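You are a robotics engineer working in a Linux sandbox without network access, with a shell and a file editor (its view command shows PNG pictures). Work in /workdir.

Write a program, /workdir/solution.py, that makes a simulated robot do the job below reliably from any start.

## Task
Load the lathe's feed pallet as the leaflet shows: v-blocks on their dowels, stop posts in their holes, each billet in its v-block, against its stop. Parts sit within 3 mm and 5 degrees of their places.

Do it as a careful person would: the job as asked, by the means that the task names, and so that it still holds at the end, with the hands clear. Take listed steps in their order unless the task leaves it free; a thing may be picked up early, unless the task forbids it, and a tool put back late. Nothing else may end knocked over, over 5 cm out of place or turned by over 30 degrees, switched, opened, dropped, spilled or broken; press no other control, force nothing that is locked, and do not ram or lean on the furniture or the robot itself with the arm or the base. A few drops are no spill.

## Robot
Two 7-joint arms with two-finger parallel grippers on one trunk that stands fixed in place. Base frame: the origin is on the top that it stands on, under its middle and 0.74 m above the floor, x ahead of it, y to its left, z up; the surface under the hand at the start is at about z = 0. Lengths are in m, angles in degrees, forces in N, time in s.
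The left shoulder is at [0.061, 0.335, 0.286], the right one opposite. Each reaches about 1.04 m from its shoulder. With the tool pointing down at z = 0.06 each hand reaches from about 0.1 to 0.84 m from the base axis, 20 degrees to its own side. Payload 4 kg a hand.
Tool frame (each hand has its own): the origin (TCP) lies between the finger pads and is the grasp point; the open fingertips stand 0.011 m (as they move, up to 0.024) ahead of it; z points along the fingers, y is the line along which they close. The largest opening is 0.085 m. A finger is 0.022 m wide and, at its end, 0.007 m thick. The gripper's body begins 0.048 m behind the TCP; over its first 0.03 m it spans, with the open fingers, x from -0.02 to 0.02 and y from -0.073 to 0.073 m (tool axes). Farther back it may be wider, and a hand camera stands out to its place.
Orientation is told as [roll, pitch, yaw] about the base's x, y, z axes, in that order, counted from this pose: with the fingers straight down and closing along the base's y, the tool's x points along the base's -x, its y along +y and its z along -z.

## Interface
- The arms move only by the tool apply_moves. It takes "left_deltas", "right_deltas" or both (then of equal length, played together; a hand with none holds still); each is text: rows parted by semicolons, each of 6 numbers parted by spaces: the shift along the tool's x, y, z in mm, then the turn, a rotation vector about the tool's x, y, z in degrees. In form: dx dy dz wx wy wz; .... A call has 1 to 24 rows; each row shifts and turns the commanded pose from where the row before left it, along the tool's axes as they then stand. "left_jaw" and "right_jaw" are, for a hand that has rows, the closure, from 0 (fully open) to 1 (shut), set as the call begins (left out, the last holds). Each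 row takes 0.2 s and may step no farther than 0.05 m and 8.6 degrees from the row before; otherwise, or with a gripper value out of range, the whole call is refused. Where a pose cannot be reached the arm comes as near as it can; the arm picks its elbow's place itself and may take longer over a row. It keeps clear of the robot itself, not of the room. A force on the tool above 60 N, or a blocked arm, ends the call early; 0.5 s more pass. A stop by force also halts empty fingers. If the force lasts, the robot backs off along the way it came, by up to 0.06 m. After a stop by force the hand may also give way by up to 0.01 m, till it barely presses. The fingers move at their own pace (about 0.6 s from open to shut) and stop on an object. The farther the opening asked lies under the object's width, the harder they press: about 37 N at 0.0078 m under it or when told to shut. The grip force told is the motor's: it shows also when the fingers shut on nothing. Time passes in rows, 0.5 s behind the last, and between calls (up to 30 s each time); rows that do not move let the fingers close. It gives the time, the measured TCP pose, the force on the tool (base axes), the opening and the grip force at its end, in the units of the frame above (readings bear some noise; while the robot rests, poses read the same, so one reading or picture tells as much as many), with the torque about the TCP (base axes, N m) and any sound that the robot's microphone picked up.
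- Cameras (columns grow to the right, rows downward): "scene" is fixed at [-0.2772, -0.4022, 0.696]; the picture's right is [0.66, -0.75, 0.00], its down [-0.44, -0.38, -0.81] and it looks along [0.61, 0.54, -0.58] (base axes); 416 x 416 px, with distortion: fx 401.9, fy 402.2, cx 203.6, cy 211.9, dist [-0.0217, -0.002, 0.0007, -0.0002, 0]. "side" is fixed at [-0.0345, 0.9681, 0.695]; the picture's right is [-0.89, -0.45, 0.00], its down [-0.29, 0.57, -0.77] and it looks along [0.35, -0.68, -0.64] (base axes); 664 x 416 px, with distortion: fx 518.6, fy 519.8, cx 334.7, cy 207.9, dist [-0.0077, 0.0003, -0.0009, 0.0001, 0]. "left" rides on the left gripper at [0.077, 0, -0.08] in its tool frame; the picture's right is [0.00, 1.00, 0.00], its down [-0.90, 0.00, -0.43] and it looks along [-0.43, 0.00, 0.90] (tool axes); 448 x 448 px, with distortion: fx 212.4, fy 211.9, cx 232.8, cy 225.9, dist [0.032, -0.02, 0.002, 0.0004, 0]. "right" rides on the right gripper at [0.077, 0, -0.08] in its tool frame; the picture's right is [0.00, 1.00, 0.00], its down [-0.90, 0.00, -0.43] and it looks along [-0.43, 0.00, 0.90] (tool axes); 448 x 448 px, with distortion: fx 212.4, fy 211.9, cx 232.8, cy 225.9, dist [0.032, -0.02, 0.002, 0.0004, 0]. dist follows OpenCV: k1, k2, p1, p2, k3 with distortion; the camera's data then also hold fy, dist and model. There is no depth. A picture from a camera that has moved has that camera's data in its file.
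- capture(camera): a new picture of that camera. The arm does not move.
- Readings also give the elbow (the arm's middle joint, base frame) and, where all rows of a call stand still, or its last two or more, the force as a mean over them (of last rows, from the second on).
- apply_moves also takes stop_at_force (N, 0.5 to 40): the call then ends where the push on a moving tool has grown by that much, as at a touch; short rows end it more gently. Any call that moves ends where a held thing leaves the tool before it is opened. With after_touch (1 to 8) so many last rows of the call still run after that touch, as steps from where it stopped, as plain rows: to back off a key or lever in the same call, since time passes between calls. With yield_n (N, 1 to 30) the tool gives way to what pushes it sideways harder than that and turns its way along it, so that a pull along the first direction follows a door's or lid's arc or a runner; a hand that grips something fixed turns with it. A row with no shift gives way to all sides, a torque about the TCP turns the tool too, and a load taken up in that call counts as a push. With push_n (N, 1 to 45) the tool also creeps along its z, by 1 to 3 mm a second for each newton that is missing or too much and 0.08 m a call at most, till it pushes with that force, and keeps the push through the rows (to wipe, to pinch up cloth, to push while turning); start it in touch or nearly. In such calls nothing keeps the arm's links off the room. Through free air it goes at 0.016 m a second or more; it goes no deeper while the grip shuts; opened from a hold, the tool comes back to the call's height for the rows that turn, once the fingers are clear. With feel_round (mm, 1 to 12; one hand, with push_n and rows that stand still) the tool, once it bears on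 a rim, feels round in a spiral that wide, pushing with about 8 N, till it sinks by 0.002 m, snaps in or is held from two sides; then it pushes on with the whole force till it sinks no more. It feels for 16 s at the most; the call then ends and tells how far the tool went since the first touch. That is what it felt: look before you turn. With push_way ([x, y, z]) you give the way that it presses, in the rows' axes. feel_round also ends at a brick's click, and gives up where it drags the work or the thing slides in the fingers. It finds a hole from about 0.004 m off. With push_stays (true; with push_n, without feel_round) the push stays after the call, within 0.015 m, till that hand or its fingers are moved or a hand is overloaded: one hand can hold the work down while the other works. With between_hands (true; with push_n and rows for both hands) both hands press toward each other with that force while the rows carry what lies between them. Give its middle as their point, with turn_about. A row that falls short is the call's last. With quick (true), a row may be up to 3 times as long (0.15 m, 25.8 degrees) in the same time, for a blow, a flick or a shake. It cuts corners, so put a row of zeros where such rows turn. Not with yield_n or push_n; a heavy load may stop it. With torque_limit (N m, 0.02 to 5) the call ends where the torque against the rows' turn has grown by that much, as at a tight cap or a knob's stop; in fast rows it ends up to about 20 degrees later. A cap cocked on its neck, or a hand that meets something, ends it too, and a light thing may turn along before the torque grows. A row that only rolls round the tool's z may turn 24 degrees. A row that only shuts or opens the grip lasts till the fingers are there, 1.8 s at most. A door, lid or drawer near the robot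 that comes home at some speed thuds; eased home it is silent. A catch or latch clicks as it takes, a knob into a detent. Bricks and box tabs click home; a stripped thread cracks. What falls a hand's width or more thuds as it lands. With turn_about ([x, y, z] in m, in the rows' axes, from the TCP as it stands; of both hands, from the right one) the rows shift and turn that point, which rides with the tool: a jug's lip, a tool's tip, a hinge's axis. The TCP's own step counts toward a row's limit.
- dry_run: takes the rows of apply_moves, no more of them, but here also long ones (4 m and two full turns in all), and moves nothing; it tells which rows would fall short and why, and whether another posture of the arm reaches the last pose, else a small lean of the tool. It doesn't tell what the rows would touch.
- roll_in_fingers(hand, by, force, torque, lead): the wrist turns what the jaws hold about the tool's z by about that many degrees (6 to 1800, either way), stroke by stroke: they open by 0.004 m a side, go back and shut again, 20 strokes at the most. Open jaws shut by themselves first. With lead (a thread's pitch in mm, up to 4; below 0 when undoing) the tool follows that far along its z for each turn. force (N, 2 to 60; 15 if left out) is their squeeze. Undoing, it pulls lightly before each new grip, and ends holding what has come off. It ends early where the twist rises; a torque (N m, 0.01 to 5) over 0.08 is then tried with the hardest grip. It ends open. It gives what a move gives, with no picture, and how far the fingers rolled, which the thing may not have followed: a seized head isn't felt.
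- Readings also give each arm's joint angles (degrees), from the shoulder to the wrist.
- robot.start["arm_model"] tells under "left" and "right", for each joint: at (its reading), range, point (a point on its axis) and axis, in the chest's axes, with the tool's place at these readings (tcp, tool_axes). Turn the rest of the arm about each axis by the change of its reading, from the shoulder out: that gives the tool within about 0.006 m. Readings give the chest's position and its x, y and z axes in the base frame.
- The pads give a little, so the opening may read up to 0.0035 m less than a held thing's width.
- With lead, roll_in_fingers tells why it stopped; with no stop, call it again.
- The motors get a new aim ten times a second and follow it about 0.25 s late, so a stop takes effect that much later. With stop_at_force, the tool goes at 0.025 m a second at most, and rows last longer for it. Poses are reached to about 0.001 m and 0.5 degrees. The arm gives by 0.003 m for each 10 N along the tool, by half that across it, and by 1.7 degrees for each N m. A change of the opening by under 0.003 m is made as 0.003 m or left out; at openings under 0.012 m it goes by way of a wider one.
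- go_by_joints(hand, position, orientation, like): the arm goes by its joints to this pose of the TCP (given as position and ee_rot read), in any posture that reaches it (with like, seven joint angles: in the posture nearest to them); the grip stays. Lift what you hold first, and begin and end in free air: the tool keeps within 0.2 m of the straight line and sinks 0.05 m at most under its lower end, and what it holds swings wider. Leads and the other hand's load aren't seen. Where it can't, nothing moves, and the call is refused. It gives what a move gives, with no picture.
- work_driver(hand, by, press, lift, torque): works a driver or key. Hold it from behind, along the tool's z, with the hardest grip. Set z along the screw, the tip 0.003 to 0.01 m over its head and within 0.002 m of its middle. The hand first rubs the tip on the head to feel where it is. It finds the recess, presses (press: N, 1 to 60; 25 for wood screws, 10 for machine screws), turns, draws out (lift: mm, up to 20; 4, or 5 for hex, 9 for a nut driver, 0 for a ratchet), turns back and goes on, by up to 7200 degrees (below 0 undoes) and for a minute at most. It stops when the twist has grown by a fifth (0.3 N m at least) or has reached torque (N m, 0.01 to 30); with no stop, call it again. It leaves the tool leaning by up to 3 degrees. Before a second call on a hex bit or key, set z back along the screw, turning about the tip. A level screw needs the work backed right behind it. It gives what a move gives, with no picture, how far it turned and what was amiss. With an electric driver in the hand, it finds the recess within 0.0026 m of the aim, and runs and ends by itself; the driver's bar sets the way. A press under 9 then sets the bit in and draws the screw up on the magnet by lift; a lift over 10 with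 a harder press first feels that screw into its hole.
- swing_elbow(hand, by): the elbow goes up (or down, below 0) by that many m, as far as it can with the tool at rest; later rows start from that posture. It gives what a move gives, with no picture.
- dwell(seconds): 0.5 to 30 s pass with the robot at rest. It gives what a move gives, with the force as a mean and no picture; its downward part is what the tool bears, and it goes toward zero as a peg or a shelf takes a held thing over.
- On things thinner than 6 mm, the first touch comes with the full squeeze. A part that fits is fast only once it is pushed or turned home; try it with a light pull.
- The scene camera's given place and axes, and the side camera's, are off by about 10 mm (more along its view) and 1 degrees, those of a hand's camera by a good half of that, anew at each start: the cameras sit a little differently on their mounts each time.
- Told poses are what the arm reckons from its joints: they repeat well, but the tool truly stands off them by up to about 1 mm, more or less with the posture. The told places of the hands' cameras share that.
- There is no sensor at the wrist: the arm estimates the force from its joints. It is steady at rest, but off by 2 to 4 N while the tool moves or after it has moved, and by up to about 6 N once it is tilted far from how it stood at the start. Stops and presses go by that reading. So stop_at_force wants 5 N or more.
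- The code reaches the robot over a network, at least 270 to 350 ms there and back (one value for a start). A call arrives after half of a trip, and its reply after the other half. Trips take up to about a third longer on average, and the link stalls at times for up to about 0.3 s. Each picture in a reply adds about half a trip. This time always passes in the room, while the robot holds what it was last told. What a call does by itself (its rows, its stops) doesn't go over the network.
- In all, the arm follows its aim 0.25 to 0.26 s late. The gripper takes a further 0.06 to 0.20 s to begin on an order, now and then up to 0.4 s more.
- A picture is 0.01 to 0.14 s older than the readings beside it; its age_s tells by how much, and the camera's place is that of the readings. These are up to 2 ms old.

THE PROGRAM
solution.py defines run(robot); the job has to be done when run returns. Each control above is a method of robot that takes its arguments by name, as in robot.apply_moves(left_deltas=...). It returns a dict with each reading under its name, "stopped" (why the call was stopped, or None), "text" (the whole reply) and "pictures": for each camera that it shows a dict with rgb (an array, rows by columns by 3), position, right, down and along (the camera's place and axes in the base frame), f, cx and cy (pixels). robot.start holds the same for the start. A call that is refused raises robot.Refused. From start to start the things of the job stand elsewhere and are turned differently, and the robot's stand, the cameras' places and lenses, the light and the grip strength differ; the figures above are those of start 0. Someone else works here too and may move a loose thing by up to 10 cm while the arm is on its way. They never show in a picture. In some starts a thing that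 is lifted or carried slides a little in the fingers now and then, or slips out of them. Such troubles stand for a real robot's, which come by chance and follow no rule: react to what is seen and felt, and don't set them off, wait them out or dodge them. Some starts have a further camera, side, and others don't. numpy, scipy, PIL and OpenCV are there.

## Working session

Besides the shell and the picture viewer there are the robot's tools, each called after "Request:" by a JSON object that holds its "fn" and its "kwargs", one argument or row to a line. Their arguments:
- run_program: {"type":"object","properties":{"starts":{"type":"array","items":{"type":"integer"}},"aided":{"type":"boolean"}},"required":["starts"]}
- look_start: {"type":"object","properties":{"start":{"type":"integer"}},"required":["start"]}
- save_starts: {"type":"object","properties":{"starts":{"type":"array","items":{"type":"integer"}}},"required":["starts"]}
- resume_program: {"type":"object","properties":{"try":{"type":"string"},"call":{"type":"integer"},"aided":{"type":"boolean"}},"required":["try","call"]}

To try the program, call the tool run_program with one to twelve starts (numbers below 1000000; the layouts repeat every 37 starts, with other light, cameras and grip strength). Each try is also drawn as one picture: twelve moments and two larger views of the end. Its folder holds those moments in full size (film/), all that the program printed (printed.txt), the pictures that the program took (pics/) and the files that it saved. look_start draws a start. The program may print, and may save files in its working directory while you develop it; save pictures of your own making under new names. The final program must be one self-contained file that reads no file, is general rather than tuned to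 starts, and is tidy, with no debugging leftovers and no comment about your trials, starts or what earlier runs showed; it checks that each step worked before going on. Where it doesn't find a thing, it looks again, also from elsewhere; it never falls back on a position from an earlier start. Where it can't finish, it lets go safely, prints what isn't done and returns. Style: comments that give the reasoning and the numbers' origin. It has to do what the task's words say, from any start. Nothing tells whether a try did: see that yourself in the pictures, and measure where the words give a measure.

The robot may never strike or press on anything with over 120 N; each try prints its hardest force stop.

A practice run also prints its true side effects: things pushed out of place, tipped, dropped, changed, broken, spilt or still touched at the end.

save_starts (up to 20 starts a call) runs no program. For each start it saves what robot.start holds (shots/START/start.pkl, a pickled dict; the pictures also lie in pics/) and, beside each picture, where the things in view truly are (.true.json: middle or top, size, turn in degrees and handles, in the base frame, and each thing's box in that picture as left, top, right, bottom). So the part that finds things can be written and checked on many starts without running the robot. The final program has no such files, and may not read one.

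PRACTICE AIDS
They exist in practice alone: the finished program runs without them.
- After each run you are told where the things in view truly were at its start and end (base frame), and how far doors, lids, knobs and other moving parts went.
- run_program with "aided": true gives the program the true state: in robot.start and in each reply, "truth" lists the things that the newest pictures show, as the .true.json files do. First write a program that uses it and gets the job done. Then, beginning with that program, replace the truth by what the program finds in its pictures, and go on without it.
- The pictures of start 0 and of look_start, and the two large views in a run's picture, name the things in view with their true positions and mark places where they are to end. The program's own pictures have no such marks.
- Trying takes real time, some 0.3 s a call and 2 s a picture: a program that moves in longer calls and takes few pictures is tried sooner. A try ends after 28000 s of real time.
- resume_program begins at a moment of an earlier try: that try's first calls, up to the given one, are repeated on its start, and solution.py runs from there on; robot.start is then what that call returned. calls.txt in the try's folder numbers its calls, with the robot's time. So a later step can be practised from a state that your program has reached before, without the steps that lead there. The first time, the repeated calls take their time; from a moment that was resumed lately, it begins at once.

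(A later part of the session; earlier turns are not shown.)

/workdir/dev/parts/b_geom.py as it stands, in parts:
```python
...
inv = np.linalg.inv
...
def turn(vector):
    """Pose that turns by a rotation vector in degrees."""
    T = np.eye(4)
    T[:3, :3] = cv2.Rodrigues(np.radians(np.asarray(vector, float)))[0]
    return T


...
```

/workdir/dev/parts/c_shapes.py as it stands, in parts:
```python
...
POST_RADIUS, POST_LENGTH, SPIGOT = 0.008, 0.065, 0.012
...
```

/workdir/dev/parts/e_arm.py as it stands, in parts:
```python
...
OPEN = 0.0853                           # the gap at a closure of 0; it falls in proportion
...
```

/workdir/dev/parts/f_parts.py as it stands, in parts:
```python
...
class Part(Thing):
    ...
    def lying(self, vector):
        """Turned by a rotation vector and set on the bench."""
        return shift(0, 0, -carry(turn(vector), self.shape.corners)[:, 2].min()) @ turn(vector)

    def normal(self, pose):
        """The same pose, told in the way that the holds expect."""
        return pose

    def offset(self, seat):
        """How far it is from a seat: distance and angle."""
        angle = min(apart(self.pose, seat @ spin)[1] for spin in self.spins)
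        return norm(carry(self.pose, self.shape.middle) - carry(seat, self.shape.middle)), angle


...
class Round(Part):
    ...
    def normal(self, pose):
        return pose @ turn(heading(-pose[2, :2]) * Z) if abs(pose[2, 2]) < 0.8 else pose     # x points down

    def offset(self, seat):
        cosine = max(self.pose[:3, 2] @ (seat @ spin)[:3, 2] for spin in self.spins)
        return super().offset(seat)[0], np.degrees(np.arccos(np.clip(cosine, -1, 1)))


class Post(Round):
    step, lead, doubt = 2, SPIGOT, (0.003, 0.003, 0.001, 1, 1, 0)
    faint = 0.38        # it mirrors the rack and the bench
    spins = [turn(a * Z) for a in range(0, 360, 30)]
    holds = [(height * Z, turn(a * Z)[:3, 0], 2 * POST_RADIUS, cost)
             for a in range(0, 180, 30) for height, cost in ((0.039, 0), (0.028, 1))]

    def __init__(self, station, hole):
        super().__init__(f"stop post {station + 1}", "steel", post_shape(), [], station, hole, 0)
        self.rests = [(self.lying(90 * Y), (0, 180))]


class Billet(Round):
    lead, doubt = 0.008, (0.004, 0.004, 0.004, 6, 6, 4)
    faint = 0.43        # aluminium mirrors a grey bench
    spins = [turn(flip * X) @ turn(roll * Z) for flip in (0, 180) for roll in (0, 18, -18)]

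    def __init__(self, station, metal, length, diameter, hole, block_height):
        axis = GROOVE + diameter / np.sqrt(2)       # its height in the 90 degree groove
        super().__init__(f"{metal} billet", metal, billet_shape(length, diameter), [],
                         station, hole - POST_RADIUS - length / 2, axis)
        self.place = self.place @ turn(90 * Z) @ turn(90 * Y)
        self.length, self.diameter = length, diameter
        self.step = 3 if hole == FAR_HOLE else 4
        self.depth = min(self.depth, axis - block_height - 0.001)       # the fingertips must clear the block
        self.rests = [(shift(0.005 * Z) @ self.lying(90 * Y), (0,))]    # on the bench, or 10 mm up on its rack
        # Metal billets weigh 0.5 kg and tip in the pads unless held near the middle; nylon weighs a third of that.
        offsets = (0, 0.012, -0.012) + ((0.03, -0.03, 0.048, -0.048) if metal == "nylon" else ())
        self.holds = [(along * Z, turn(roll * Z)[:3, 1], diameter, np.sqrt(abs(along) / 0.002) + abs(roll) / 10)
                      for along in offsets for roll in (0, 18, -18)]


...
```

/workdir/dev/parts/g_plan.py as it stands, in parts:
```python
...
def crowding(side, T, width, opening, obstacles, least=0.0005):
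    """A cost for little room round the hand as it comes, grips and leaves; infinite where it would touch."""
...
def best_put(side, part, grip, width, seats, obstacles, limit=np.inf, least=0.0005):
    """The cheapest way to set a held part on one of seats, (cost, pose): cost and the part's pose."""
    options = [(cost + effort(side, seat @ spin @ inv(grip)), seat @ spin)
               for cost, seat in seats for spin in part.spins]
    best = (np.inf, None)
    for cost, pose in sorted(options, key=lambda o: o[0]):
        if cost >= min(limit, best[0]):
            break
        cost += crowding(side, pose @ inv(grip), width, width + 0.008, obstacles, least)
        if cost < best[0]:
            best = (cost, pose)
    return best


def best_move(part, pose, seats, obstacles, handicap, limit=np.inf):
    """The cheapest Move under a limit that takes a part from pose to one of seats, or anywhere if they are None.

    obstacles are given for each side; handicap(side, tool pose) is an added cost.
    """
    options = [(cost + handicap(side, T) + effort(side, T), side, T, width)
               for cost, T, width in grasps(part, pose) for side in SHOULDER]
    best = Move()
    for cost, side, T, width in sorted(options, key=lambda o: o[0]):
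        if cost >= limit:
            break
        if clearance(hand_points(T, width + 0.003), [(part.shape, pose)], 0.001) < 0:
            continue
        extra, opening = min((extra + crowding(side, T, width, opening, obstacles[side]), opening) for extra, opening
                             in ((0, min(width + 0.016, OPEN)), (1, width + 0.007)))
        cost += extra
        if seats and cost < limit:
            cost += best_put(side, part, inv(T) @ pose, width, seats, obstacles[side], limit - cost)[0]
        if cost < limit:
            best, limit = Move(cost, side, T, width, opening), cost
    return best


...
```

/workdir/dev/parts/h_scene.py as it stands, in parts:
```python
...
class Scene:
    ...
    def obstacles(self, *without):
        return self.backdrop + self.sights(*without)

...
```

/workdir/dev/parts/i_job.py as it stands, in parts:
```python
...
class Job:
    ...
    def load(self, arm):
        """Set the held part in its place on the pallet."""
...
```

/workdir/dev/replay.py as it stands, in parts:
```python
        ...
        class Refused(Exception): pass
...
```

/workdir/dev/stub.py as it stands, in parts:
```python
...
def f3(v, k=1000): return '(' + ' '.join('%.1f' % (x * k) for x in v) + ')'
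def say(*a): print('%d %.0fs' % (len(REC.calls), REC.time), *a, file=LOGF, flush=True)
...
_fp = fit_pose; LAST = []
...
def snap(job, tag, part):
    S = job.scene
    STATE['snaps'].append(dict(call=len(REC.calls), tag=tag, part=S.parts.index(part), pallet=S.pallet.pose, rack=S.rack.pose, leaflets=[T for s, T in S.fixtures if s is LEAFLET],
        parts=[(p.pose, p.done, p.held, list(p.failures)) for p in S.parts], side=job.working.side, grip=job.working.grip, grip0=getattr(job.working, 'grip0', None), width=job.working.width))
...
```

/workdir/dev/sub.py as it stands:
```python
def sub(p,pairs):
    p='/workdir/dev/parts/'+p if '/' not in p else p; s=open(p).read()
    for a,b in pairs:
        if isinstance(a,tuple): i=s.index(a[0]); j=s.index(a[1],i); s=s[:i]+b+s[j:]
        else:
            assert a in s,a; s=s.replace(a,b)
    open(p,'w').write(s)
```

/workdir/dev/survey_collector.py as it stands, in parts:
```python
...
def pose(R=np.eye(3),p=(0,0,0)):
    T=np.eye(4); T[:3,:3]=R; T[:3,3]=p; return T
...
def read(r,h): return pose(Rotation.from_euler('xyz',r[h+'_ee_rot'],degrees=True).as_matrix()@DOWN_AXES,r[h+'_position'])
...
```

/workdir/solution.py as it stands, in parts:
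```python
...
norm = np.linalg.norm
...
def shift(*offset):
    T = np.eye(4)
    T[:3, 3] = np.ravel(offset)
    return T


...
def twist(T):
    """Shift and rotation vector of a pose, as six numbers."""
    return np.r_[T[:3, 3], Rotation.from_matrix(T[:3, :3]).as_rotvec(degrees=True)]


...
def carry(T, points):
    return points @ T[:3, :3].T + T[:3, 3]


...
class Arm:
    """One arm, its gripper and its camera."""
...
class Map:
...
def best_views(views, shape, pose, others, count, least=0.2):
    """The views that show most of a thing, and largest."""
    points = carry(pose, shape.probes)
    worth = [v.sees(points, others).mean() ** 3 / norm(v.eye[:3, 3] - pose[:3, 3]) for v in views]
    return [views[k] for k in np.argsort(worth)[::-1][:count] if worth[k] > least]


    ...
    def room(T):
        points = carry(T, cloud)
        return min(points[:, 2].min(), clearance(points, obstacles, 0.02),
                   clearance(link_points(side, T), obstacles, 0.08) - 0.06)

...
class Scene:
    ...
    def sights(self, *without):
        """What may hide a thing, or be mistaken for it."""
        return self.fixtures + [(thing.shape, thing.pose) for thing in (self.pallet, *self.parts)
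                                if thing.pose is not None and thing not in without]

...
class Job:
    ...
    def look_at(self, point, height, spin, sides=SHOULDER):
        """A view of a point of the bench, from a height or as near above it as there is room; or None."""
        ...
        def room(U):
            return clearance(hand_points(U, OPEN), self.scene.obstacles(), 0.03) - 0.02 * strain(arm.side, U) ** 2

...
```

```bash
cd /workdir; cat > dev/x.py <<'E'
exec(open('/workdir/dev/sub.py').read())
sub('f_parts.py',[
('''        return super().offset(seat)[0], np.degrees(np.arccos(np.clip(cosine, -1, 1)))
''','''        return super().offset(seat)[0], np.degrees(np.arccos(np.clip(cosine, -1, 1)))

    def end_holds(self):
        """Lying against something, it can only be taken by its ends, with the fingers set off to the free side."""
        length = self.shape.high[2] - self.shape.low[2]
        return [(self.shape.middle + off * Y, Z, length, 3 + abs(off) / 0.004)
                for off in (0, 0.005, -0.005, 0.008, -0.008) if length < 0.082]
'''),
('''    holds = [(height * Z, turn(a * Z)[:3, 0], 2 * POST_RADIUS, cost)
             for a in range(0, 180, 30) for height, cost in ((0.039, 0), (0.028, 1))]
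''',''),
('''        self.rests = [(self.lying(90 * Y), (0, 180))]
''','''        self.rests = [(self.lying(90 * Y), (0, 180))]
        self.holds = [(height * Z, turn(a * Z)[:3, 0], 2 * POST_RADIUS, cost) for a in range(0, 180, 30)
                      for height, cost in ((0.039, 0), (0.028, 1), (0.047, 3), (0.016, 3), (0.005, 4))]
        self.holds += self.end_holds()
'''),
('''                      for along in offsets for roll in (0, 18, -18)]
''','''                      for along in offsets for roll in (0, 18, -18)] + self.end_holds()
''')])
sub('g_plan.py',[
('''        extra, opening = min((extra + crowding(side, T, width, opening, obstacles[side]), opening) for extra, opening
                             in ((0, min(width + 0.016, OPEN)), (1, width + 0.007)))
''','''        extra, opening = min((extra + crowding(side, T, width, opening, obstacles[side]), opening)
                             for extra, opening in enumerate(np.minimum((width + 0.016, width + 0.007), OPEN)))
'''),
('''        cost += crowding(side, pose @ inv(grip), width, width + 0.008, obstacles, least)
''','''        cost += crowding(side, pose @ inv(grip), width, min(width + 0.008, OPEN), obstacles, least)
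''')])
E
python3 dev/x.py; timeout 570 python3 dev/t_fallen.py post 120
```

```text
multiprocessing.pool.RemoteTraceback: 
"""
Traceback (most recent call last):
  File "/workdir/dev/t_fallen.py", line 37, in case
    how='none' if not m.side else 'drag' if m.drag is not None else ('aside' if m.aside else 'direct')+' %.0f'%(m.width*1e3)*(m.width!=2*p.shape.barrel[0])
                                                                                                       ~~~~~~~~~~~~~~~~~~~~~^^~~~~~~~~~~~~~~~~~~~~~~~~~~~~~
TypeError: can't multiply sequence by non-int of type 'numpy.bool'
"""

The above exception was the direct cause of the following exception:

Traceback (most recent call last):
  File "/workdir/dev/t_fallen.py", line 45, in <module>
    for r in p.imap_unordered(case,[(R[s%len(R)],s,sys.argv[1]) for s in seeds]):
             ~~~~~~~~~~~~~~~~^^^^^^^^^^^^^^^^^^^^^^^^^^^^^^^^^^^^^^^^^^^^^^^^^^^
TypeError: can't multiply sequence by non-int of type 'numpy.bool'
```

```bash
cd /workdir; sed -i 's/\*(m.width!=2\*p.shape.barrel\[0\])/*bool(m.width>.06)/' dev/t_fallen.py; timeout 575 python3 dev/t_fallen.py post 120
```

```text
(no output)
```

```bash
cd /workdir; timeout 575 python3 dev/t_fallen.py post 1 54 59 0 2 3 4 5 6 7 8 9 10 11 12 13 14 15 16 17 18 19 | cut -c1-130; grep -h "stop post" runs/024_start227/log.txt | grep -m3 search; python3 - <<'E'
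import pickle,glob
n=0
for f in sorted(glob.glob('/workdir/runs/02[0-5]*/calls.pkl')):
    for c in pickle.load(open(f,'rb')):
        t=[t for t in c[2].get('truth') or [] if 'post' in t['name'] and 60<t['tilt']<120 and t['centre'][2]<.03]
        if t: print(f[14:28],t[0]); n+=1; break
    if n>2: break
E
```

```text
aside 65 027_start1022 54 stop post 2 [-141.0, -138.0, 8.0] [139.0, 92.0] -178 20.1 12
aside 026_start1011 1 stop post 3 [-122.0, 111.0, 27.0] [-82.0, 59.0] 1 18.8 20
direct 027_start1020 59 stop post 4 [-157.0, -82.0, 33.0] [90.0, 26.0] 1 15.2 13
direct 026_start1009 0 stop post 5 [-30.0, -135.0, 8.0] [99.0, 147.0] -69 9.0 15
aside 026_start1002 3 stop post 5 [-151.0, -11.0, 27.0] [-26.0, -43.0] 170 19.4 11
aside 027_start1023 2 stop post 5 [-62.0, 200.0, 8.0] [-174.0, 144.0] -134 14.9 29
aside 017_start30 4 stop post 4 [-118.0, 184.0, 8.0] [181.0, -107.0] 145 18.6 10
direct 026_start1005 5 stop post 4 [-37.0, -81.0, 8.0] [113.0, 135.0] -157 9.5 9
direct 026_start1006 6 stop post 3 [-170.0, -67.0, 27.0] [34.0, 44.0] -4 11.7 15
aside 65 026_start1007 7 stop post 5 [28.0, 93.0, 8.0] [187.0, -194.0] -170 20.2 9
aside 65 026_start1008 8 stop post 4 [82.0, -157.0, 8.0] [185.0, 214.0] 3 19.6 11
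direct 026_start1010 9 stop post 3 [-178.0, 21.0, 58.0] [-23.0, -10.0] -12 9.3 12
aside 65 020_start50 10 stop post 4 [-205.0, 111.0, 27.0] [90.0, -47.0] 170 19.0 13
direct 027_start1015 12 stop post 4 [89.0, -88.0, 8.0] [-54.0, -280.0] 42 8.9 3
aside 027_start1014 11 stop post 1 [-269.0, -162.0, 8.0] [-160.0, 113.0] 133 14.7 17
aside 027_start1016 13 stop post 5 [89.0, 127.0, 8.0] [-110.0, 299.0] 22 19.6 11
aside 65 027_start1019 15 stop post 5 [88.0, -58.0, 8.0] [13.0, 256.0] 13 20.3 9
drag 027_start1017 14 stop post 1 [-16.0, 85.0, 27.0] [-86.0, 121.0] 5 24 20
direct 027_start1021 16 stop post 3 [-252.0, 155.0, 8.0] [-156.0, -120.0] 108 11.7 4
drag 019_start0 18 stop post 5 [-28.0, 28.0, 8.0] [-29.0, 210.0] -12 24 15
direct 027_start1022 17 stop post 4 [-139.0, -49.0, 27.0] [52.0, 74.0] 8 9.8 17
direct 026_start1000 19 stop post 3 [94.0, -62.0, 8.0] [16.0, 291.0] -160 13.5 7
37 layouts {'aside 65': 5, 'aside': 6, 'direct': 9, 'drag': 2} time [12. 29.]
311 692s search stop post 1 0.49 (424.2 -75.4 9.7) up(-1.0 -0.0 -0.0) err(-1.8 -0.4 1.7) tilt 90
024_start227/c {'name': 'stop post', 'centre': [0.442, -0.063, 0.015], 'size': [0.016, 0.016, 0.065], 'yaw': -127.0, 'tilt': 102, 'foot_top_z': [-0.002, 0.033]}
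```

```bash
cd /workdir; cat > dev/x.py <<'E'
exec(open('/workdir/dev/sub.py').read())
sub('f_parts.py',[
(('''        self.holds = [(height * Z, turn(a * Z)[:3, 0], 2 * POST_RADIUS, cost) for a''','''

class Billet'''),'''        # Upright, by its upper half from any side; lying, wherever there is room.
        self.holds = [(height * Z, turn(a * Z)[:3, 0], 2 * POST_RADIUS, cost)
                      for a in range(0, 180, 30) for height, cost in ((0.039, 0), (0.028, 1))]
        self.holds += [(height * Z, Y, 2 * POST_RADIUS, 3) for height in (0.047, 0.016, 0.005)] + self.end_holds()
''')])
E
python3 dev/x.py
cat > dev/inject.py <<'E'


# ---- PRACTICE HARNESS: lets go of parts on purpose, to exercise the recovery (aided runs only)
RNG = np.random.default_rng(); DROPS = {}; DUE = [None]; STATE['hunts'] = []
def _arm_drop(s, r, st, *a): pass
_take = Job.take
def take(s, part, plan):
    n = DROPS.get(part.name, 0); DUE[0] = None
    if isinstance(part, KINDS) and n < len(CHANCE) and RNG.random() < CHANCE[n]:
        DUE[0] = int(RNG.choice([5, 6, 6])) if RNG.random() < .45 else int(RNG.integers(8, 18))
    return _take(s, part, plan)
Job.take = take
_follow = Arm.follow
def follow(s, poses, gap=None, **k):
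    if not s.load or DUE[0] is None or k: return _follow(s, poses, gap, **k)
    if len(poses) <= DUE[0] and len(poses) >= 3:
        DUE[0] -= len(poses); return _follow(s, poses, gap)
    n = min(DUE[0], len(poses) - 1); DUE[0] = None; part = s.load
    if n: _follow(s, poses[:n], gap)
    _follow(s, poses[n:n + 2] + [poses[n:n + 2][-1]], min(OPEN, s.width + 0.005)); _follow(s, [s.aim] * 3, 0)
    DROPS[part.name] = DROPS.get(part.name, 0) + 1; part.tries = 0
    say('LETGO', part.name, f3(s.pose[:3, 3])); s.stopped = 'let go: the held thing left the tool'; s.aim = s.pose
    return False
Arm.follow = follow
def true_pose(job, part, views, first):
    S = job.scene; key = 'stop post' if isinstance(part, Post) else part.name
    known = [carry(p.pose, p.shape.middle) for p in S.parts if p is not part and p.pose is not None and type(p) is type(part)]
    ts = [t for c in REC.calls[first:] for t in c[2].get('truth') or [] if t['name'] == key and all(norm(k - t['centre']) > .008 for k in known)]
    if not ts: return None, None, 0
    t = ts[-1]; best = (None, -1)
    for yaw in range(0, 360, 20) if t['tilt'] > 3 or isinstance(part, Block) else (0,):
        for R in [turn(yaw * Z) @ turn((90 - t['tilt'] if isinstance(part, Billet) and 0 else t['tilt']) * Y)] if isinstance(part, Post) else [turn(yaw * Z) @ turn(twist(r)[3:]) for r, _ in part.rests]:
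            T = shift(np.array(t['centre']) - carry(R, part.shape.middle)) @ R
            near = best_views(views, part.shape, T, (), 3, 0)
            best = max(best, _fp(near, part.shape, T, (.0007, .0007, .0007, 2, 2, 8) if isinstance(part, Post) else (.0007, .0007, .0007, 9, 9, 8), S.sights(part)), key=lambda f: f[1])
    return t, part.normal(best[0]), best[1]
_look = Arm.look; VIEWS = []
def look(s): VIEWS.append(_look(s)); return VIEWS[-1]
Arm.look = look
_hunt = Job.hunt
def hunt(s, part):
    first, v0 = len(REC.calls), len(VIEWS); seen, rest = part.last_seen, part.last_rest; snap(s, 'hunt0', part); shot = STATE['snaps'][-1]
    try:
        if ORACLE and seen is not None:
            part.fallen = True
            for spin in np.array([290, 180, 70]) + 15 * (part.tries % 3 - 1): s.look_at(seen * (1, 1, 0), 0.16, spin)
        else: _hunt(s, part)
    finally:
        t, T, sup = true_pose(s, part, VIEWS[v0:], first)
        STATE['hunts'].append(dict(shot, first=first, last=len(REC.calls), truth=t, pose=T, sup=sup, seen=seen, rest=rest, found=part.pose))
        say('TRUTH', part.name, t and (t['centre'], t['tilt'], t['yaw']), 'sup %.2f' % sup, 'found', None if part.pose is None or T is None else '%.1fmm %.0fdeg' % (part.offset(T)[0] * 1e3, part.offset(T)[1]))
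    if ORACLE and seen is not None:
        if T is None: return _hunt(s, part)
        part.pose = T
Job.hunt = hunt
_advance = Job.advance
def advance(s, parts):
    if parts[0].step > LAST_STEP: raise REC.Refused('practice ends here')
    return _advance(s, parts)
Job.advance = advance
E
cat > dev/build.sh <<'E'
#!/bin/bash
# build.sh final|dev|inject "KINDS=Post;CHANCE=(1,.5);ORACLE=1;LAST_STEP=2"
cd /workdir; cat dev/parts/*.py > solution.py
[ "$1" != final ] && cat dev/stub.py >> solution.py
[ "$1" == inject ] && cat dev/inject.py >> solution.py && echo "$2" >> solution.py
tar czf dev/bak/$(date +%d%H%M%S).tgz dev/parts
python3 -c "import ast;ast.parse(open('solution.py').read())" && wc -l solution.py
E
sed -i "s/raise REC.Refused('practice ends here')/raise Done()/; s/^_advance = Job.advance/class Done(Exception): pass\n_work = Job.work\ndef work(s):\n    with suppress(Done): _work(s)\nJob.work = work\n_advance = Job.advance/" dev/inject.py
sed -i 's/^def _arm_drop.*$//' dev/inject.py
cat >> dev/inject.py <<'E'
def print(*a, **k):
    if k.get('file') or not str(a[0]).startswith('Trouble'): __import__('builtins').print(*a, **k)
E
dev/build.sh inject "KINDS=Post;CHANCE=(1,.5);ORACLE=1;LAST_STEP=2"
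```

```text
2058 solution.py
```

Request:
{"fn": "run_program", "kwargs": {
  "starts": [375,382,389,396,403,410,417,424],
  "aided": true
}}

```text
start 375: the program ran to its end; ended at 2578 s after 1011 calls; force stops 0; side effects: none; picture: runs/034_start375/film.png
truly, at the start (base frame, m): pallet plate middle [0.537, 0.153, 0.015], turned -95.0 degrees; blue v-block middle [0.827, -0.104, 0.017], turned 150.0 degrees; stop post middle [0.638, -0.115, 0.038], turned 180.0 degrees; aluminium billet middle [0.24, -0.03, 0.034], turned -180.0 degrees; green v-block middle [0.968, 0.094, 0.013], turned -102.0 degrees; stop post middle [0.594, -0.115, 0.038], turned 180.0 degrees; copper billet middle [0.376, -0.14, 0.014], turned 152.0 degrees; red v-block middle [0.889, -0.245, 0.016], turned -14.0 degrees; stop post middle [0.55, -0.115, 0.038], turned 180.0 degrees; nylon billet middle [0.187, 0.122, 0.02], turned 86.0 degrees; yellow v-block middle [0.713, 0.064, 0.014], turned 107.0 degrees; stop post middle [0.506, -0.115, 0.038], turned 180.0 degrees; steel billet middle [0.143, -0.153, 0.016], turned 159.0 degrees; white v-block middle [0.726, -0.05, 0.012], turned -34.0 degrees; stop post middle [0.462, -0.115, 0.038], turned -180.0 degrees; brass billet middle [0.176, 0.029, 0.019], turned -175.0 degrees
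truly, at the end (base frame, m): pallet plate middle [0.537, 0.153, 0.015], turned -95.0 degrees; blue v-block middle [0.547, 0.305, 0.036], turned 85.0 degrees; stop post middle [0.59, -0.003, 0.039], turned 172.0 degrees; aluminium billet middle [0.24, -0.03, 0.034], turned 180.0 degrees; green v-block middle [0.54, 0.229, 0.032], turned -95.0 degrees; stop post middle [0.576, 0.074, 0.039], turned 81.0 degrees; copper billet middle [0.376, -0.14, 0.014], turned 152.0 degrees; red v-block middle [0.534, 0.153, 0.035], turned 85.0 degrees; stop post middle [0.602, 0.148, 0.039], turned 173.0 degrees; nylon billet middle [0.187, 0.122, 0.02], turned 86.0 degrees; yellow v-block middle [0.528, 0.078, 0.033], turned -95.0 degrees; stop post middle [0.588, 0.225, 0.039], turned 96.0 degrees; steel billet middle [0.143, -0.153, 0.016], turned 159.0 degrees; white v-block middle [0.521, 0.002, 0.031], turned -94.0 degrees; stop post middle [0.615, 0.299, 0.039], turned 52.0 degrees; brass billet middle [0.176, 0.029, 0.019], turned -175.0 degrees
Not done: aluminium billet, nylon billet, brass billet, copper billet, steel billet

start 382: the program ran to its end; ended at 1171 s after 479 calls; force stops 0; side effects: none; picture: runs/034_start382/film.png
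truly, at the start (base frame, m): pallet plate middle [0.293, 0.124, 0.015], turned -84.0 degrees; blue v-block middle [0.52, 0.38, 0.017], turned -87.0 degrees; stop post middle [0.465, 0.188, 0.038], turned -90.0 degrees; aluminium billet middle [0.38, -0.21, 0.034], turned -90.0 degrees; green v-block middle [0.364, 0.609, 0.013], turned -105.0 degrees; stop post middle [0.465, 0.144, 0.038], turned -90.0 degrees; copper billet middle [0.442, -0.21, 0.024], turned -90.0 degrees; red v-block middle [0.538, 0.458, 0.016], turned -73.0 degrees; stop post middle [0.465, 0.1, 0.038], turned -90.0 degrees; nylon billet middle [0.127, -0.11, 0.02], turned 37.0 degrees; yellow v-block middle [0.298, 0.451, 0.014], turned -84.0 degrees; stop post middle [0.465, 0.056, 0.038], turned -90.0 degrees; steel billet middle [0.471, -0.098, 0.016], turned -108.0 degrees; white v-block middle [0.456, 0.284, 0.012], turned 5.0 degrees; stop post middle [0.465, 0.012, 0.038], turned -90.0 degrees; brass billet middle [0.318, -0.21, 0.022], turned -90.0 degrees
truly, at the end (base frame, m): pallet plate middle [0.293, 0.124, 0.015], turned -84.0 degrees; blue v-block middle [0.274, 0.274, 0.036], turned -84.0 degrees; stop post middle [0.375, -0.02, 0.039], turned -41.0 degrees; aluminium billet middle [0.38, -0.21, 0.034], turned -90.0 degrees; green v-block middle [0.282, 0.199, 0.032], turned -84.0 degrees; stop post middle [0.347, 0.053, 0.039], turned -159.0 degrees; copper billet middle [0.442, -0.21, 0.024], turned -90.0 degrees; red v-block middle [0.291, 0.123, 0.035], turned -84.0 degrees; stop post middle [0.359, 0.131, 0.039], turned 159.0 degrees; nylon billet middle [0.127, -0.11, 0.02], turned 37.0 degrees; yellow v-block middle [0.299, 0.048, 0.033], turned -84.0 degrees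; stop post middle [0.331, 0.204, 0.039], turned 107.0 degrees; steel billet middle [0.471, -0.098, 0.016], turned -108.0 degrees; white v-block middle [0.307, -0.028, 0.031], turned -84.0 degrees; stop post middle [0.342, 0.282, 0.039], turned 38.0 degrees; brass billet middle [0.318, -0.21, 0.022], turned -90.0 degrees
Not done: aluminium billet, nylon billet, brass billet, copper billet, steel billet

start 389: the program ran to its end; ended at 2117 s after 641 calls; force stops 0; side effects: none; picture: runs/034_start389/film.png
truly, at the start (base frame, m): pallet plate middle [0.276, 0.178, 0.015], turned 76.0 degrees; blue v-block middle [0.535, 0.467, 0.017], turned -125.0 degrees; stop post middle [0.465, 0.288, 0.038], turned -90.0 degrees; aluminium billet middle [0.38, -0.11, 0.034], turned -90.0 degrees; green v-block middle [0.237, 0.462, 0.013], turned 69.0 degrees; stop post middle [0.465, 0.244, 0.038], turned -90.0 degrees; copper billet middle [0.442, -0.11, 0.024], turned -90.0 degrees; red v-block middle [0.496, 0.64, 0.016], turned 78.0 degrees; stop post middle [0.465, 0.2, 0.038], turned -90.0 degrees; nylon billet middle [0.256, -0.11, 0.031], turned -90.0 degrees; yellow v-block middle [0.413, 0.493, 0.014], turned -72.0 degrees; stop post middle [0.465, 0.156, 0.038], turned -90.0 degrees; steel billet middle [0.493, 0.01, 0.016], turned -98.0 degrees; white v-block middle [0.486, 0.37, 0.012], turned 98.0 degrees; stop post middle [0.465, 0.112, 0.038], turned -90.0 degrees; brass billet middle [0.318, -0.11, 0.022], turned -90.0 degrees
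truly, at the end (base frame, m): pallet plate middle [0.276, 0.178, 0.015], turned 76.0 degrees; blue v-block middle [0.242, 0.03, 0.036], turned 76.0 degrees; stop post middle [0.25, 0.341, 0.039], turned 177.0 degrees; aluminium billet middle [0.38, -0.11, 0.034], turned -90.0 degrees; green v-block middle [0.261, 0.103, 0.032], turned 76.0 degrees; stop post middle [0.25, 0.263, 0.039], turned 13.0 degrees; copper billet middle [0.442, -0.11, 0.024], turned -90.0 degrees; red v-block middle [0.279, 0.177, 0.035], turned 75.0 degrees; stop post middle [0.212, 0.194, 0.039], turned -11.0 degrees; nylon billet middle [0.256, -0.11, 0.031], turned -90.0 degrees; yellow v-block middle [0.297, 0.25, 0.033], turned -104.0 degrees; stop post middle [0.214, 0.115, 0.039], turned -130.0 degrees; steel billet middle [0.495, 0.009, 0.016], turned -98.0 degrees; white v-block middle [0.317, 0.324, 0.031], turned 76.0 degrees; stop post middle [0.175, 0.046, 0.039], turned 178.0 degrees; brass billet middle [0.318, -0.11, 0.022], turned -90.0 degrees
Not done: aluminium billet, nylon billet, brass billet, copper billet, steel billet

start 396: the program ran to its end; ended at 1198 s after 489 calls; force stops 0; side effects: none; picture: runs/034_start396/film.png
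truly, at the start (base frame, m): pallet plate middle [0.263, 0.1, 0.015], turned -90.0 degrees; blue v-block middle [0.423, 0.359, 0.017], turned -108.0 degrees; stop post middle [0.415, 0.188, 0.038], turned -90.0 degrees; aluminium billet middle [0.327, -0.306, 0.023], turned -1.0 degrees; green v-block middle [0.109, 0.426, 0.013], turned -170.0 degrees; stop post middle [0.415, 0.144, 0.038], turned -90.0 degrees; copper billet middle [0.392, -0.21, 0.024], turned -90.0 degrees; red v-block middle [0.305, 0.567, 0.016], turned -13.0 degrees; stop post middle [0.415, 0.1, 0.038], turned -90.0 degrees; nylon billet middle [0.173, -0.148, 0.02], turned 14.0 degrees; yellow v-block middle [0.252, 0.377, 0.014], turned -19.0 degrees; stop post middle [0.415, 0.056, 0.038], turned -90.0 degrees; steel billet middle [0.449, -0.051, 0.016], turned -168.0 degrees; white v-block middle [0.436, 0.262, 0.012], turned -128.0 degrees; stop post middle [0.415, 0.012, 0.038], turned -90.0 degrees; brass billet middle [0.268, -0.21, 0.022], turned -90.0 degrees
truly, at the end (base frame, m): pallet plate middle [0.263, 0.1, 0.015], turned -90.0 degrees; blue v-block middle [0.26, 0.253, 0.036], turned -90.0 degrees; stop post middle [0.329, -0.052, 0.039], turned 121.0 degrees; aluminium billet middle [0.327, -0.306, 0.023], turned -1.0 degrees; green v-block middle [0.26, 0.176, 0.032], turned 90.0 degrees; stop post middle [0.308, 0.024, 0.039], turned -40.0 degrees; copper billet middle [0.394, -0.211, 0.025], turned -94.0 degrees; red v-block middle [0.26, 0.1, 0.035], turned -90.0 degrees; stop post middle [0.329, 0.1, 0.039], turned 148.0 degrees; nylon billet middle [0.173, -0.148, 0.02], turned 14.0 degrees; yellow v-block middle [0.26, 0.024, 0.033], turned 90.0 degrees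; stop post middle [0.309, 0.176, 0.039], turned 148.0 degrees; steel billet middle [0.449, -0.051, 0.016], turned -168.0 degrees; white v-block middle [0.261, -0.052, 0.031], turned 90.0 degrees; stop post middle [0.328, 0.252, 0.039], turned 46.0 degrees; brass billet middle [0.268, -0.21, 0.022], turned -90.0 degrees
Not done: aluminium billet, nylon billet, brass billet, copper billet, steel billet

start 403: the program ran to its end; ended at 1187 s after 464 calls; force stops 0; side effects: none; picture: runs/034_start403/film.png
truly, at the start (base frame, m): pallet plate middle [0.306, 0.181, 0.015], turned -78.0 degrees; blue v-block middle [0.411, 0.446, 0.017], turned 69.0 degrees; stop post middle [0.465, 0.288, 0.038], turned -90.0 degrees; aluminium billet middle [0.38, -0.11, 0.034], turned -90.0 degrees; green v-block middle [0.415, 0.584, 0.013], turned 17.0 degrees; stop post middle [0.465, 0.244, 0.038], turned -90.0 degrees; copper billet middle [0.487, -0.205, 0.014], turned -38.0 degrees; red v-block middle [0.56, 0.532, 0.016], turned 82.0 degrees; stop post middle [0.465, 0.2, 0.038], turned -90.0 degrees; nylon billet middle [0.246, -0.278, 0.02], turned -163.0 degrees; yellow v-block middle [0.301, 0.493, 0.014], turned -142.0 degrees; stop post middle [0.465, 0.156, 0.038], turned -90.0 degrees; steel billet middle [0.621, -0.108, 0.016], turned -123.0 degrees; white v-block middle [0.505, 0.412, 0.012], turned -162.0 degrees; stop post middle [0.465, 0.112, 0.038], turned -90.0 degrees; brass billet middle [0.318, -0.11, 0.022], turned -90.0 degrees
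truly, at the end (base frame, m): pallet plate middle [0.306, 0.181, 0.015], turned -78.0 degrees; blue v-block middle [0.27, 0.329, 0.036], turned 103.0 degrees; stop post middle [0.403, 0.046, 0.039], turned -174.0 degrees; aluminium billet middle [0.38, -0.11, 0.034], turned -90.0 degrees; green v-block middle [0.287, 0.254, 0.032], turned 103.0 degrees; stop post middle [0.367, 0.117, 0.039], turned 119.0 degrees; copper billet middle [0.487, -0.205, 0.014], turned -38.0 degrees; red v-block middle [0.303, 0.18, 0.035], turned 103.0 degrees; stop post middle [0.37, 0.195, 0.039], turned 63.0 degrees; nylon billet middle [0.246, -0.278, 0.02], turned -163.0 degrees; yellow v-block middle [0.32, 0.106, 0.033], turned -77.0 degrees; stop post middle [0.334, 0.265, 0.039], turned -144.0 degrees; steel billet middle [0.621, -0.108, 0.016], turned -123.0 degrees; white v-block middle [0.336, 0.032, 0.031], turned -77.0 degrees; stop post middle [0.337, 0.344, 0.039], turned 46.0 degrees; brass billet middle [0.318, -0.11, 0.022], turned -90.0 degrees
Not done: aluminium billet, nylon billet, brass billet, copper billet, steel billet

start 410: the program ran to its end; ended at 1718 s after 571 calls; force stops 0; side effects: none; picture: runs/034_start410/film.png
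truly, at the start (base frame, m): pallet plate middle [0.273, 0.218, 0.015], turned 87.0 degrees; blue v-block middle [0.45, 0.497, 0.017], turned -128.0 degrees; stop post middle [0.465, 0.288, 0.038], turned -90.0 degrees; aluminium billet middle [0.38, -0.11, 0.034], turned -90.0 degrees; green v-block middle [0.309, 0.579, 0.013], turned 20.0 degrees; stop post middle [0.465, 0.244, 0.038], turned -90.0 degrees; copper billet middle [0.442, -0.11, 0.024], turned -90.0 degrees; red v-block middle [0.621, 0.546, 0.016], turned -48.0 degrees; stop post middle [0.465, 0.2, 0.038], turned -90.0 degrees; nylon billet middle [0.243, -0.208, 0.02], turned -93.0 degrees; yellow v-block middle [0.291, 0.487, 0.014], turned -95.0 degrees; stop post middle [0.465, 0.156, 0.038], turned -90.0 degrees; steel billet middle [0.526, 0.013, 0.016], turned 23.0 degrees; white v-block middle [0.45, 0.361, 0.012], turned -114.0 degrees; stop post middle [0.465, 0.112, 0.038], turned -90.0 degrees; brass billet middle [0.318, -0.11, 0.022], turned -90.0 degrees
truly, at the end (base frame, m): pallet plate middle [0.273, 0.218, 0.015], turned 87.0 degrees; blue v-block middle [0.268, 0.066, 0.036], turned -93.0 degrees; stop post middle [0.215, 0.373, 0.039], turned -109.0 degrees; aluminium billet middle [0.38, -0.11, 0.034], turned -90.0 degrees; green v-block middle [0.272, 0.142, 0.032], turned -93.0 degrees; stop post middle [0.231, 0.296, 0.039], turned 167.0 degrees; copper billet middle [0.442, -0.11, 0.024], turned -90.0 degrees; red v-block middle [0.276, 0.218, 0.035], turned -93.0 degrees; stop post middle [0.546, -0.261, 0.008], turned -90.0 degrees; nylon billet middle [0.243, -0.208, 0.02], turned -93.0 degrees; yellow v-block middle [0.28, 0.294, 0.033], turned -93.0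 degrees; stop post middle [0.223, 0.145, 0.039], turned 91.0 degrees; steel billet middle [0.526, 0.013, 0.016], turned 23.0 degrees; white v-block middle [0.284, 0.37, 0.031], turned -93.0 degrees; stop post middle [0.2, 0.07, 0.039], turned 165.0 degrees; brass billet middle [0.318, -0.11, 0.022], turned -90.0 degrees
Not done: stop post 3, aluminium billet, nylon billet, brass billet, copper billet, steel billet

start 417: the program ran to its end; ended at 1178 s after 501 calls; force stops 0; side effects: none; picture: runs/034_start417/film.png
truly, at the start (base frame, m): pallet plate middle [0.248, 0.078, 0.015], turned -96.0 degrees; blue v-block middle [0.399, 0.413, 0.017], turned -95.0 degrees; stop post middle [0.415, 0.188, 0.038], turned -90.0 degrees; aluminium billet middle [0.33, -0.21, 0.034], turned -90.0 degrees; green v-block middle [0.185, 0.519, 0.013], turned -142.0 degrees; stop post middle [0.415, 0.144, 0.038], turned -90.0 degrees; copper billet middle [0.453, -0.098, 0.014], turned -42.0 degrees; red v-block middle [0.489, 0.509, 0.016], turned -96.0 degrees; stop post middle [0.415, 0.1, 0.038], turned -90.0 degrees; nylon billet middle [0.052, -0.217, 0.02], turned -84.0 degrees; yellow v-block middle [0.245, 0.34, 0.014], turned -49.0 degrees; stop post middle [0.415, 0.056, 0.038], turned -90.0 degrees; steel billet middle [0.513, -0.217, 0.021], turned 22.0 degrees; white v-block middle [0.416, 0.278, 0.012], turned -74.0 degrees; stop post middle [0.415, 0.012, 0.038], turned -90.0 degrees; brass billet middle [0.268, -0.21, 0.022], turned -90.0 degrees
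truly, at the end (base frame, m): pallet plate middle [0.248, 0.078, 0.015], turned -96.0 degrees; blue v-block middle [0.261, 0.23, 0.036], turned -96.0 degrees; stop post middle [0.163, 0.035, 0.027], turned 95.0 degrees; aluminium billet middle [0.33, -0.21, 0.034], turned -90.0 degrees; green v-block middle [0.253, 0.154, 0.032], turned 84.0 degrees; stop post middle [0.557, -0.36, 0.008], turned -90.0 degrees; copper billet middle [0.457, -0.094, 0.014], turned -43.0 degrees; red v-block middle [0.245, 0.079, 0.035], turned -96.0 degrees; stop post middle [0.314, 0.071, 0.039], turned -127.0 degrees; nylon billet middle [0.052, -0.217, 0.02], turned -84.0 degrees; yellow v-block middle [0.237, 0.003, 0.033], turned 83.0 degrees; stop post middle [0.301, 0.149, 0.039], turned -93.0 degrees; steel billet middle [0.513, -0.217, 0.021], turned 22.0 degrees; white v-block middle [0.229, -0.072, 0.031], turned 84.0 degrees; stop post middle [0.329, 0.222, 0.039], turned 22.0 degrees; brass billet middle [0.268, -0.21, 0.022], turned -90.0 degrees
Not done: stop post 4, stop post 5, aluminium billet, nylon billet, brass billet, copper billet, steel billet

start 424: the program ran to its end; ended at 887 s after 403 calls; force stops 0; side effects: none; picture: runs/034_start424/film.png
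truly, at the start (base frame, m): pallet plate middle [0.264, 0.193, 0.015], turned -85.0 degrees; blue v-block middle [0.604, 0.528, 0.017], turned -155.0 degrees; stop post middle [0.465, 0.288, 0.038], turned -90.0 degrees; aluminium billet middle [0.38, -0.11, 0.034], turned -90.0 degrees; green v-block middle [0.223, 0.61, 0.013], turned 13.0 degrees; stop post middle [0.465, 0.244, 0.038], turned -90.0 degrees; copper billet middle [0.47, 0.013, 0.014], turned 103.0 degrees; red v-block middle [0.456, 0.609, 0.016], turned -126.0 degrees; stop post middle [0.465, 0.2, 0.038], turned -90.0 degrees; nylon billet middle [0.177, -0.149, 0.024], turned -156.0 degrees; yellow v-block middle [0.353, 0.459, 0.014], turned 129.0 degrees; stop post middle [0.465, 0.156, 0.038], turned -90.0 degrees; steel billet middle [0.591, -0.068, 0.016], turned 143.0 degrees; white v-block middle [0.46, 0.456, 0.012], turned 150.0 degrees; stop post middle [0.465, 0.112, 0.038], turned -90.0 degrees; brass billet middle [0.318, -0.11, 0.022], turned -90.0 degrees
truly, at the end (base frame, m): pallet plate middle [0.264, 0.193, 0.015], turned -85.0 degrees; blue v-block middle [0.248, 0.344, 0.036], turned 94.0 degrees; stop post middle [0.342, 0.047, 0.039], turned -152.0 degrees; aluminium billet middle [0.38, -0.11, 0.034], turned -90.0 degrees; green v-block middle [0.255, 0.269, 0.032], turned -85.0 degrees; stop post middle [0.315, 0.122, 0.039], turned 47.0 degrees; copper billet middle [0.47, 0.013, 0.014], turned 103.0 degrees; red v-block middle [0.261, 0.193, 0.035], turned -85.0 degrees; stop post middle [0.329, 0.199, 0.039], turned -118.0 degrees; nylon billet middle [0.177, -0.149, 0.024], turned -156.0 degrees; yellow v-block middle [0.267, 0.117, 0.033], turned 95.0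 degrees; stop post middle [0.302, 0.273, 0.039], turned -168.0 degrees; steel billet middle [0.591, -0.068, 0.016], turned 143.0 degrees; white v-block middle [0.274, 0.041, 0.031], turned 95.0 degrees; stop post middle [0.316, 0.35, 0.039], turned 62.0 degrees; brass billet middle [0.318, -0.11, 0.022], turned -90.0 degrees
Not done: aluminium billet, nylon billet, brass billet, copper billet, steel billet
```

```bash
cd /workdir; cp dev/bak/final_2230.py solution.py; for d in runs/034_*; do echo "== $d $(tail -1 $d/log.txt)"; grep -E "TRUTH|TROUBLE|DRAG|ASIDE" $d/log.txt | grep -v "let go" | sed -E 's/^([0-9]+) [0-9]+s /\1 /; s/stop post /p/; s/ found None//; s/TROUBLE/!/; s/TRUTH //' | cut -c1-75 | tr '\n' ';'; echo; done
```

```text
== runs/034_start375 1011 2578s cpu 944
181 ASIDE green v-block;223 DRAG red v-block (0.0 70.0 0.0);250 red v-block ([0.88, -0.161, 0.016], 0, -12.0) sup 0.78;320 p1 ([0.443, -0.056, 0.008], 90, 109.0) sup 0.68;327 ! there is no way to take the p1;349 p1 ([0.443, -0.056, 0.008], 90, 109.0) sup 0.66;357 ! there is no way to take the p1;379 p1 ([0.443, -0.056, 0.008], 90, 109.0) sup 0.68;419 p2 ([0.506, -0.115, 0.038], 0, -169.0) sup 0.72;465 p3 ([0.596, 0.051, 0.052], 0, 177.0) sup 0.65;523 p4 ([0.594, -0.193, 0.008], 90, -98.0) sup 0.60;536 DRAG p4 (-99.2 12.8 0.0);550 p4 ([0.496, -0.178, 0.008], 90, -97.0) sup 0.71;561 ASIDE p4;612 p5 ([0.646, -0.192, 0.008], 90, 107.0) sup 0.64;647 p5 ([0.637, -0.195, 0.008], 90, 97.0) sup 0.71;657 DRAG p1 (-37.7 -13.3 0.0);680 p1 ([0.41, -0.067, 0.008], 90, 109.0) sup 0.62;704 p1 ([0.286, 0.007, 0.014], 101, -1.0) sup 0.59;756 ! there is no way to take the p1;775 p1 ([0.286, 0.007, 0.014], 101, -1.0) sup 0.58;829 ! there is no way to take the p1;845 p1 ([0.286, 0.007, 0.014], 101, -1.0) sup 0.60;880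 ASIDE p1;902 ASIDE p5;
== runs/034_start382 479 1171s cpu 248
171 p1 ([0.465, 0.012, 0.038], 0, -88.0) sup 0.64;209 p2 ([0.417, 0.077, 0.008], 90, 73.0) sup 0.60;231 p2 ([0.417, 0.071, 0.008], 90, 61.0) sup 0.64;241 ! the right hand was stopped in row 4 (right hand): the held thing left;249 p2 ([0.423, 0.113, 0.008], 90, -133.0) sup 0.65;289 p3 ([0.395, 0.127, 0.008], 90, -15.0) sup 0.56;300 DRAG p3 (19.4 67.3 0.0);308 p3 ([0.414, 0.19, 0.008], 90, -15.0) sup 0.53;352 p4 ([0.347, 0.053, 0.039], 0, -124.0) sup 0.71;372 p4 ([0.347, 0.053, 0.039], 0, -135.0) sup 0.75;411 p5 ([0.497, 0.187, 0.02], 113, -88.0) sup 0.56;423 ASIDE p5;453 p5 ([0.348, -0.444, 0.008], 90, 5.0) sup 0.60;
== runs/034_start389 641 2116s cpu 990
176 p1 ([0.463, 0.113, 0.026], 90, 179.0) sup 0.71;195 p1 ([0.489, 0.067, 0.008], 90, 127.0) sup 0.64;203 ASIDE p1;230 p2 ([0.416, 0.129, 0.008], 90, -61.0) sup 0.67;248 p2 ([0.418, 0.131, 0.008], 90, -60.0) sup 0.66;288 p3 ([0.465, 0.2, 0.038], 0, -96.0) sup 0.76;332 p4 ([0.464, 0.238, 0.026], 90, -147.0) sup 0.68;344 ASIDE p4;355 p4 ([0.432, 0.098, 0.008], 90, -12.0) sup 0.63;365 ASIDE p4;393 p5 ([0.585, 0.505, 0.008], 90, 54.0) sup 0.74;421 ! the left hand was stopped in row 5 (left hand): the held thing left t;428 p5 ([0.209, 0.351, 0.016], 106, 111.0) sup 0.66;452 p5 ([0.142, 0.31, 0.008], 90, 13.0) sup 0.74;462 ! the fingers did not get down at the p5;474 ASIDE p5;541 ASIDE p4;557 ASIDE p4;574 ! lifting the p4, the hand was stopped in row 7 (right hand): the held ;581 p4 ([0.562, -0.26, 0.008], 90, -87.0) sup 0.62;593 ASIDE p4;611 ASIDE p4;
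== runs/034_start396 489 1198s cpu 209
163 p1 ([0.415, 0.013, 0.038], 0, -79.0) sup 0.71;205 p2 ([0.318, 0.145, 0.052], 0, -93.0) sup 0.76;224 p2 ([0.309, 0.176, 0.039], 0, -89.0) sup 0.78;260 p3 ([0.415, 0.1, 0.038], 0, -91.0) sup 0.71;298 p4 ([0.389, 0.095, 0.008], 90, -3.0) sup 0.64;309 ASIDE p4;310 ! the right hand was stopped in row 4 (right hand): the held thing left;317 p4 ([0.366, 0.066, 0.008], 90, 4.0) sup 0.60;325 ASIDE p4;336 p4 ([0.395, -0.143, 0.008], 90, -31.0) sup 0.58;389 p5 ([0.415, 0.188, 0.038], 0, -80.0) sup 0.72;407 p5 ([0.491, 0.249, 0.008], 90, 51.0) sup 0.66;416 ASIDE p5;417 ! the left hand was stopped in row 22 (left hand): the held thing left ;424 p5 ([0.437, 0.35, 0.008], 90, 119.0) sup 0.65;
== runs/034_start403 464 1186s cpu 261
69 white v-block ([0.505, 0.412, 0.012], 0, -162.0) sup 0.80 found 1.3mm 1d;186 p1 ([0.416, 0.235, 0.008], 90, -112.0) sup 0.66;209 p1 ([0.418, 0.262, 0.008], 90, 55.0) sup 0.72;217 ASIDE p1;242 p2 ([0.535, 0.156, 0.008], 90, -94.0) sup 0.65;282 p3 ([0.415, 0.226, 0.008], 90, 123.0) sup 0.66;291 ASIDE p3;319 p4 ([0.528, 0.326, 0.008], 90, 116.0) sup 0.67;378 p5 ([0.453, 0.163, 0.051], 0, -130.0) sup 0.71;399 p5 ([0.403, 0.047, 0.039], 0, -156.0) sup 0.78;
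== runs/034_start410 571 1718s cpu 749
170 p1 ([0.464, 0.122, 0.044], 20, -91.0) sup 0.73;188 p1 ([0.34, -0.001, 0.008], 90, -103.0) sup 0.61;196 ASIDE p1;229 p2 ([0.465, 0.156, 0.038], 0, -86.0) sup 0.75;272 p3 ([0.254, 0.013, 0.008], 90, 88.0) sup 0.60;289 p3 ([0.26, 0.014, 0.008], 90, 87.0) sup 0.68;297 ASIDE p3;328 p4 ([0.537, 0.411, 0.008], 90, 19.0) sup 0.62;373 p5 ([0.529, 0.326, 0.008], 90, -44.0) sup 0.63;446 ASIDE p3;463 ASIDE p3;480 ASIDE p3;496 ASIDE p3;512 ASIDE p3;528 ASIDE p3;545 ASIDE p3;561 ASIDE p3;
== runs/034_start417 501 1178s cpu 278
78 ! the green v-block has slipped out;87 green v-block ([0.247, 0.154, 0.043], 0, 82.0) sup 0.82;194 p1 ([0.363, -0.083, 0.008], 90, -97.0) sup 0.62;212 p1 ([0.347, -0.083, 0.008], 90, -99.0) sup 0.58;256 p2 ([0.301, 0.149, 0.039], 0, -97.0) sup 0.80;274 p2 ([0.302, 0.149, 0.039], 0, -87.0) sup 0.78;313 p3 ([0.313, 0.072, 0.039], 0, -136.0) sup 0.80;331 p3 ([0.313, 0.071, 0.039], 0, 179.0) sup 0.79;371 p4 ([0.37, 0.075, 0.033], 0, -103.0) sup 0.67;391 p4 ([0.391, 0.034, 0.008], 90, 180.0) sup 0.67;402 ASIDE p4;429 p5 ([0.345, -0.045, 0.008], 90, 30.0) sup 0.66;449 p5 ([0.418, -0.064, 0.008], 90, 136.0) sup 0.62;457 ASIDE p5;460 ! the right hand fell short;460 ASIDE p5;461 ! the right hand fell short;461 ASIDE p5;462 ! the right hand fell short;462 ASIDE p5;463 ! the right hand fell short;463 ASIDE p5;464 ! the right hand fell short;464 ASIDE p5;465 ! the right hand fell short;465 ASIDE p5;466 ! the right hand fell short;466 ASIDE p5;467 ! the right hand fell short;467 ASIDE p5;468 ! the right hand fell short;468 ASIDE p5;469 ! the right hand fell short;469 ASIDE p5;470 ! the right hand fell short;470 ASIDE p5;471 ! the right hand fell short;471 ASIDE p5;472 ! the right hand fell short;472 ASIDE p5;473 ! the right hand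 fell short;473 ASIDE p5;474 ! the right hand fell short;474 ASIDE p5;475 ! the right hand fell short;475 ASIDE p5;476 ! the right hand fell short;476 ASIDE p5;477 ! the right hand fell short;477 ASIDE p5;478 ! the right hand fell short;478 ASIDE p5;479 ! the right hand fell short;479 ASIDE p5;480 ! the right hand fell short;480 ASIDE p5;481 ! the right hand fell short;481 ASIDE p5;482 ! the right hand fell short;482 ASIDE p5;483 ! the right hand fell short;483 ASIDE p5;484 ! the right hand fell short;484 ASIDE p5;485 ! the right hand fell short;485 ASIDE p5;486 ! the right hand fell short;486 ASIDE p5;487 ! the right hand fell short;487 ASIDE p5;488 ! the right hand fell short;488 ASIDE p5;489 ! the right hand fell short;489 ASIDE p5;490 ! the right hand fell short;490 ASIDE p5;491 ! the right hand fell short;491 ASIDE p5;492 ! the right hand fell short;492 ASIDE p5;493 ! the right hand fell short;501 ! the right hand fell short;
== runs/034_start424 403 887s cpu 143
170 p1 ([0.465, 0.112, 0.038], 0, -92.0) sup 0.71;206 p2 ([0.464, 0.156, 0.038], 0, -85.0) sup 0.72;225 p2 ([0.465, 0.157, 0.038], 0, -82.0) sup 0.72;269 p3 ([0.369, 0.199, 0.033], 0, -123.0) sup 0.65;307 p4 ([0.555, 0.239, 0.008], 90, -18.0) sup 0.54;326 p4 ([0.49, 0.198, 0.008], 90, -3.0) sup 0.67;336 ASIDE p4;363 p5 ([0.433, 0.177, 0.033], 0, -126.0) sup 0.63;
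```

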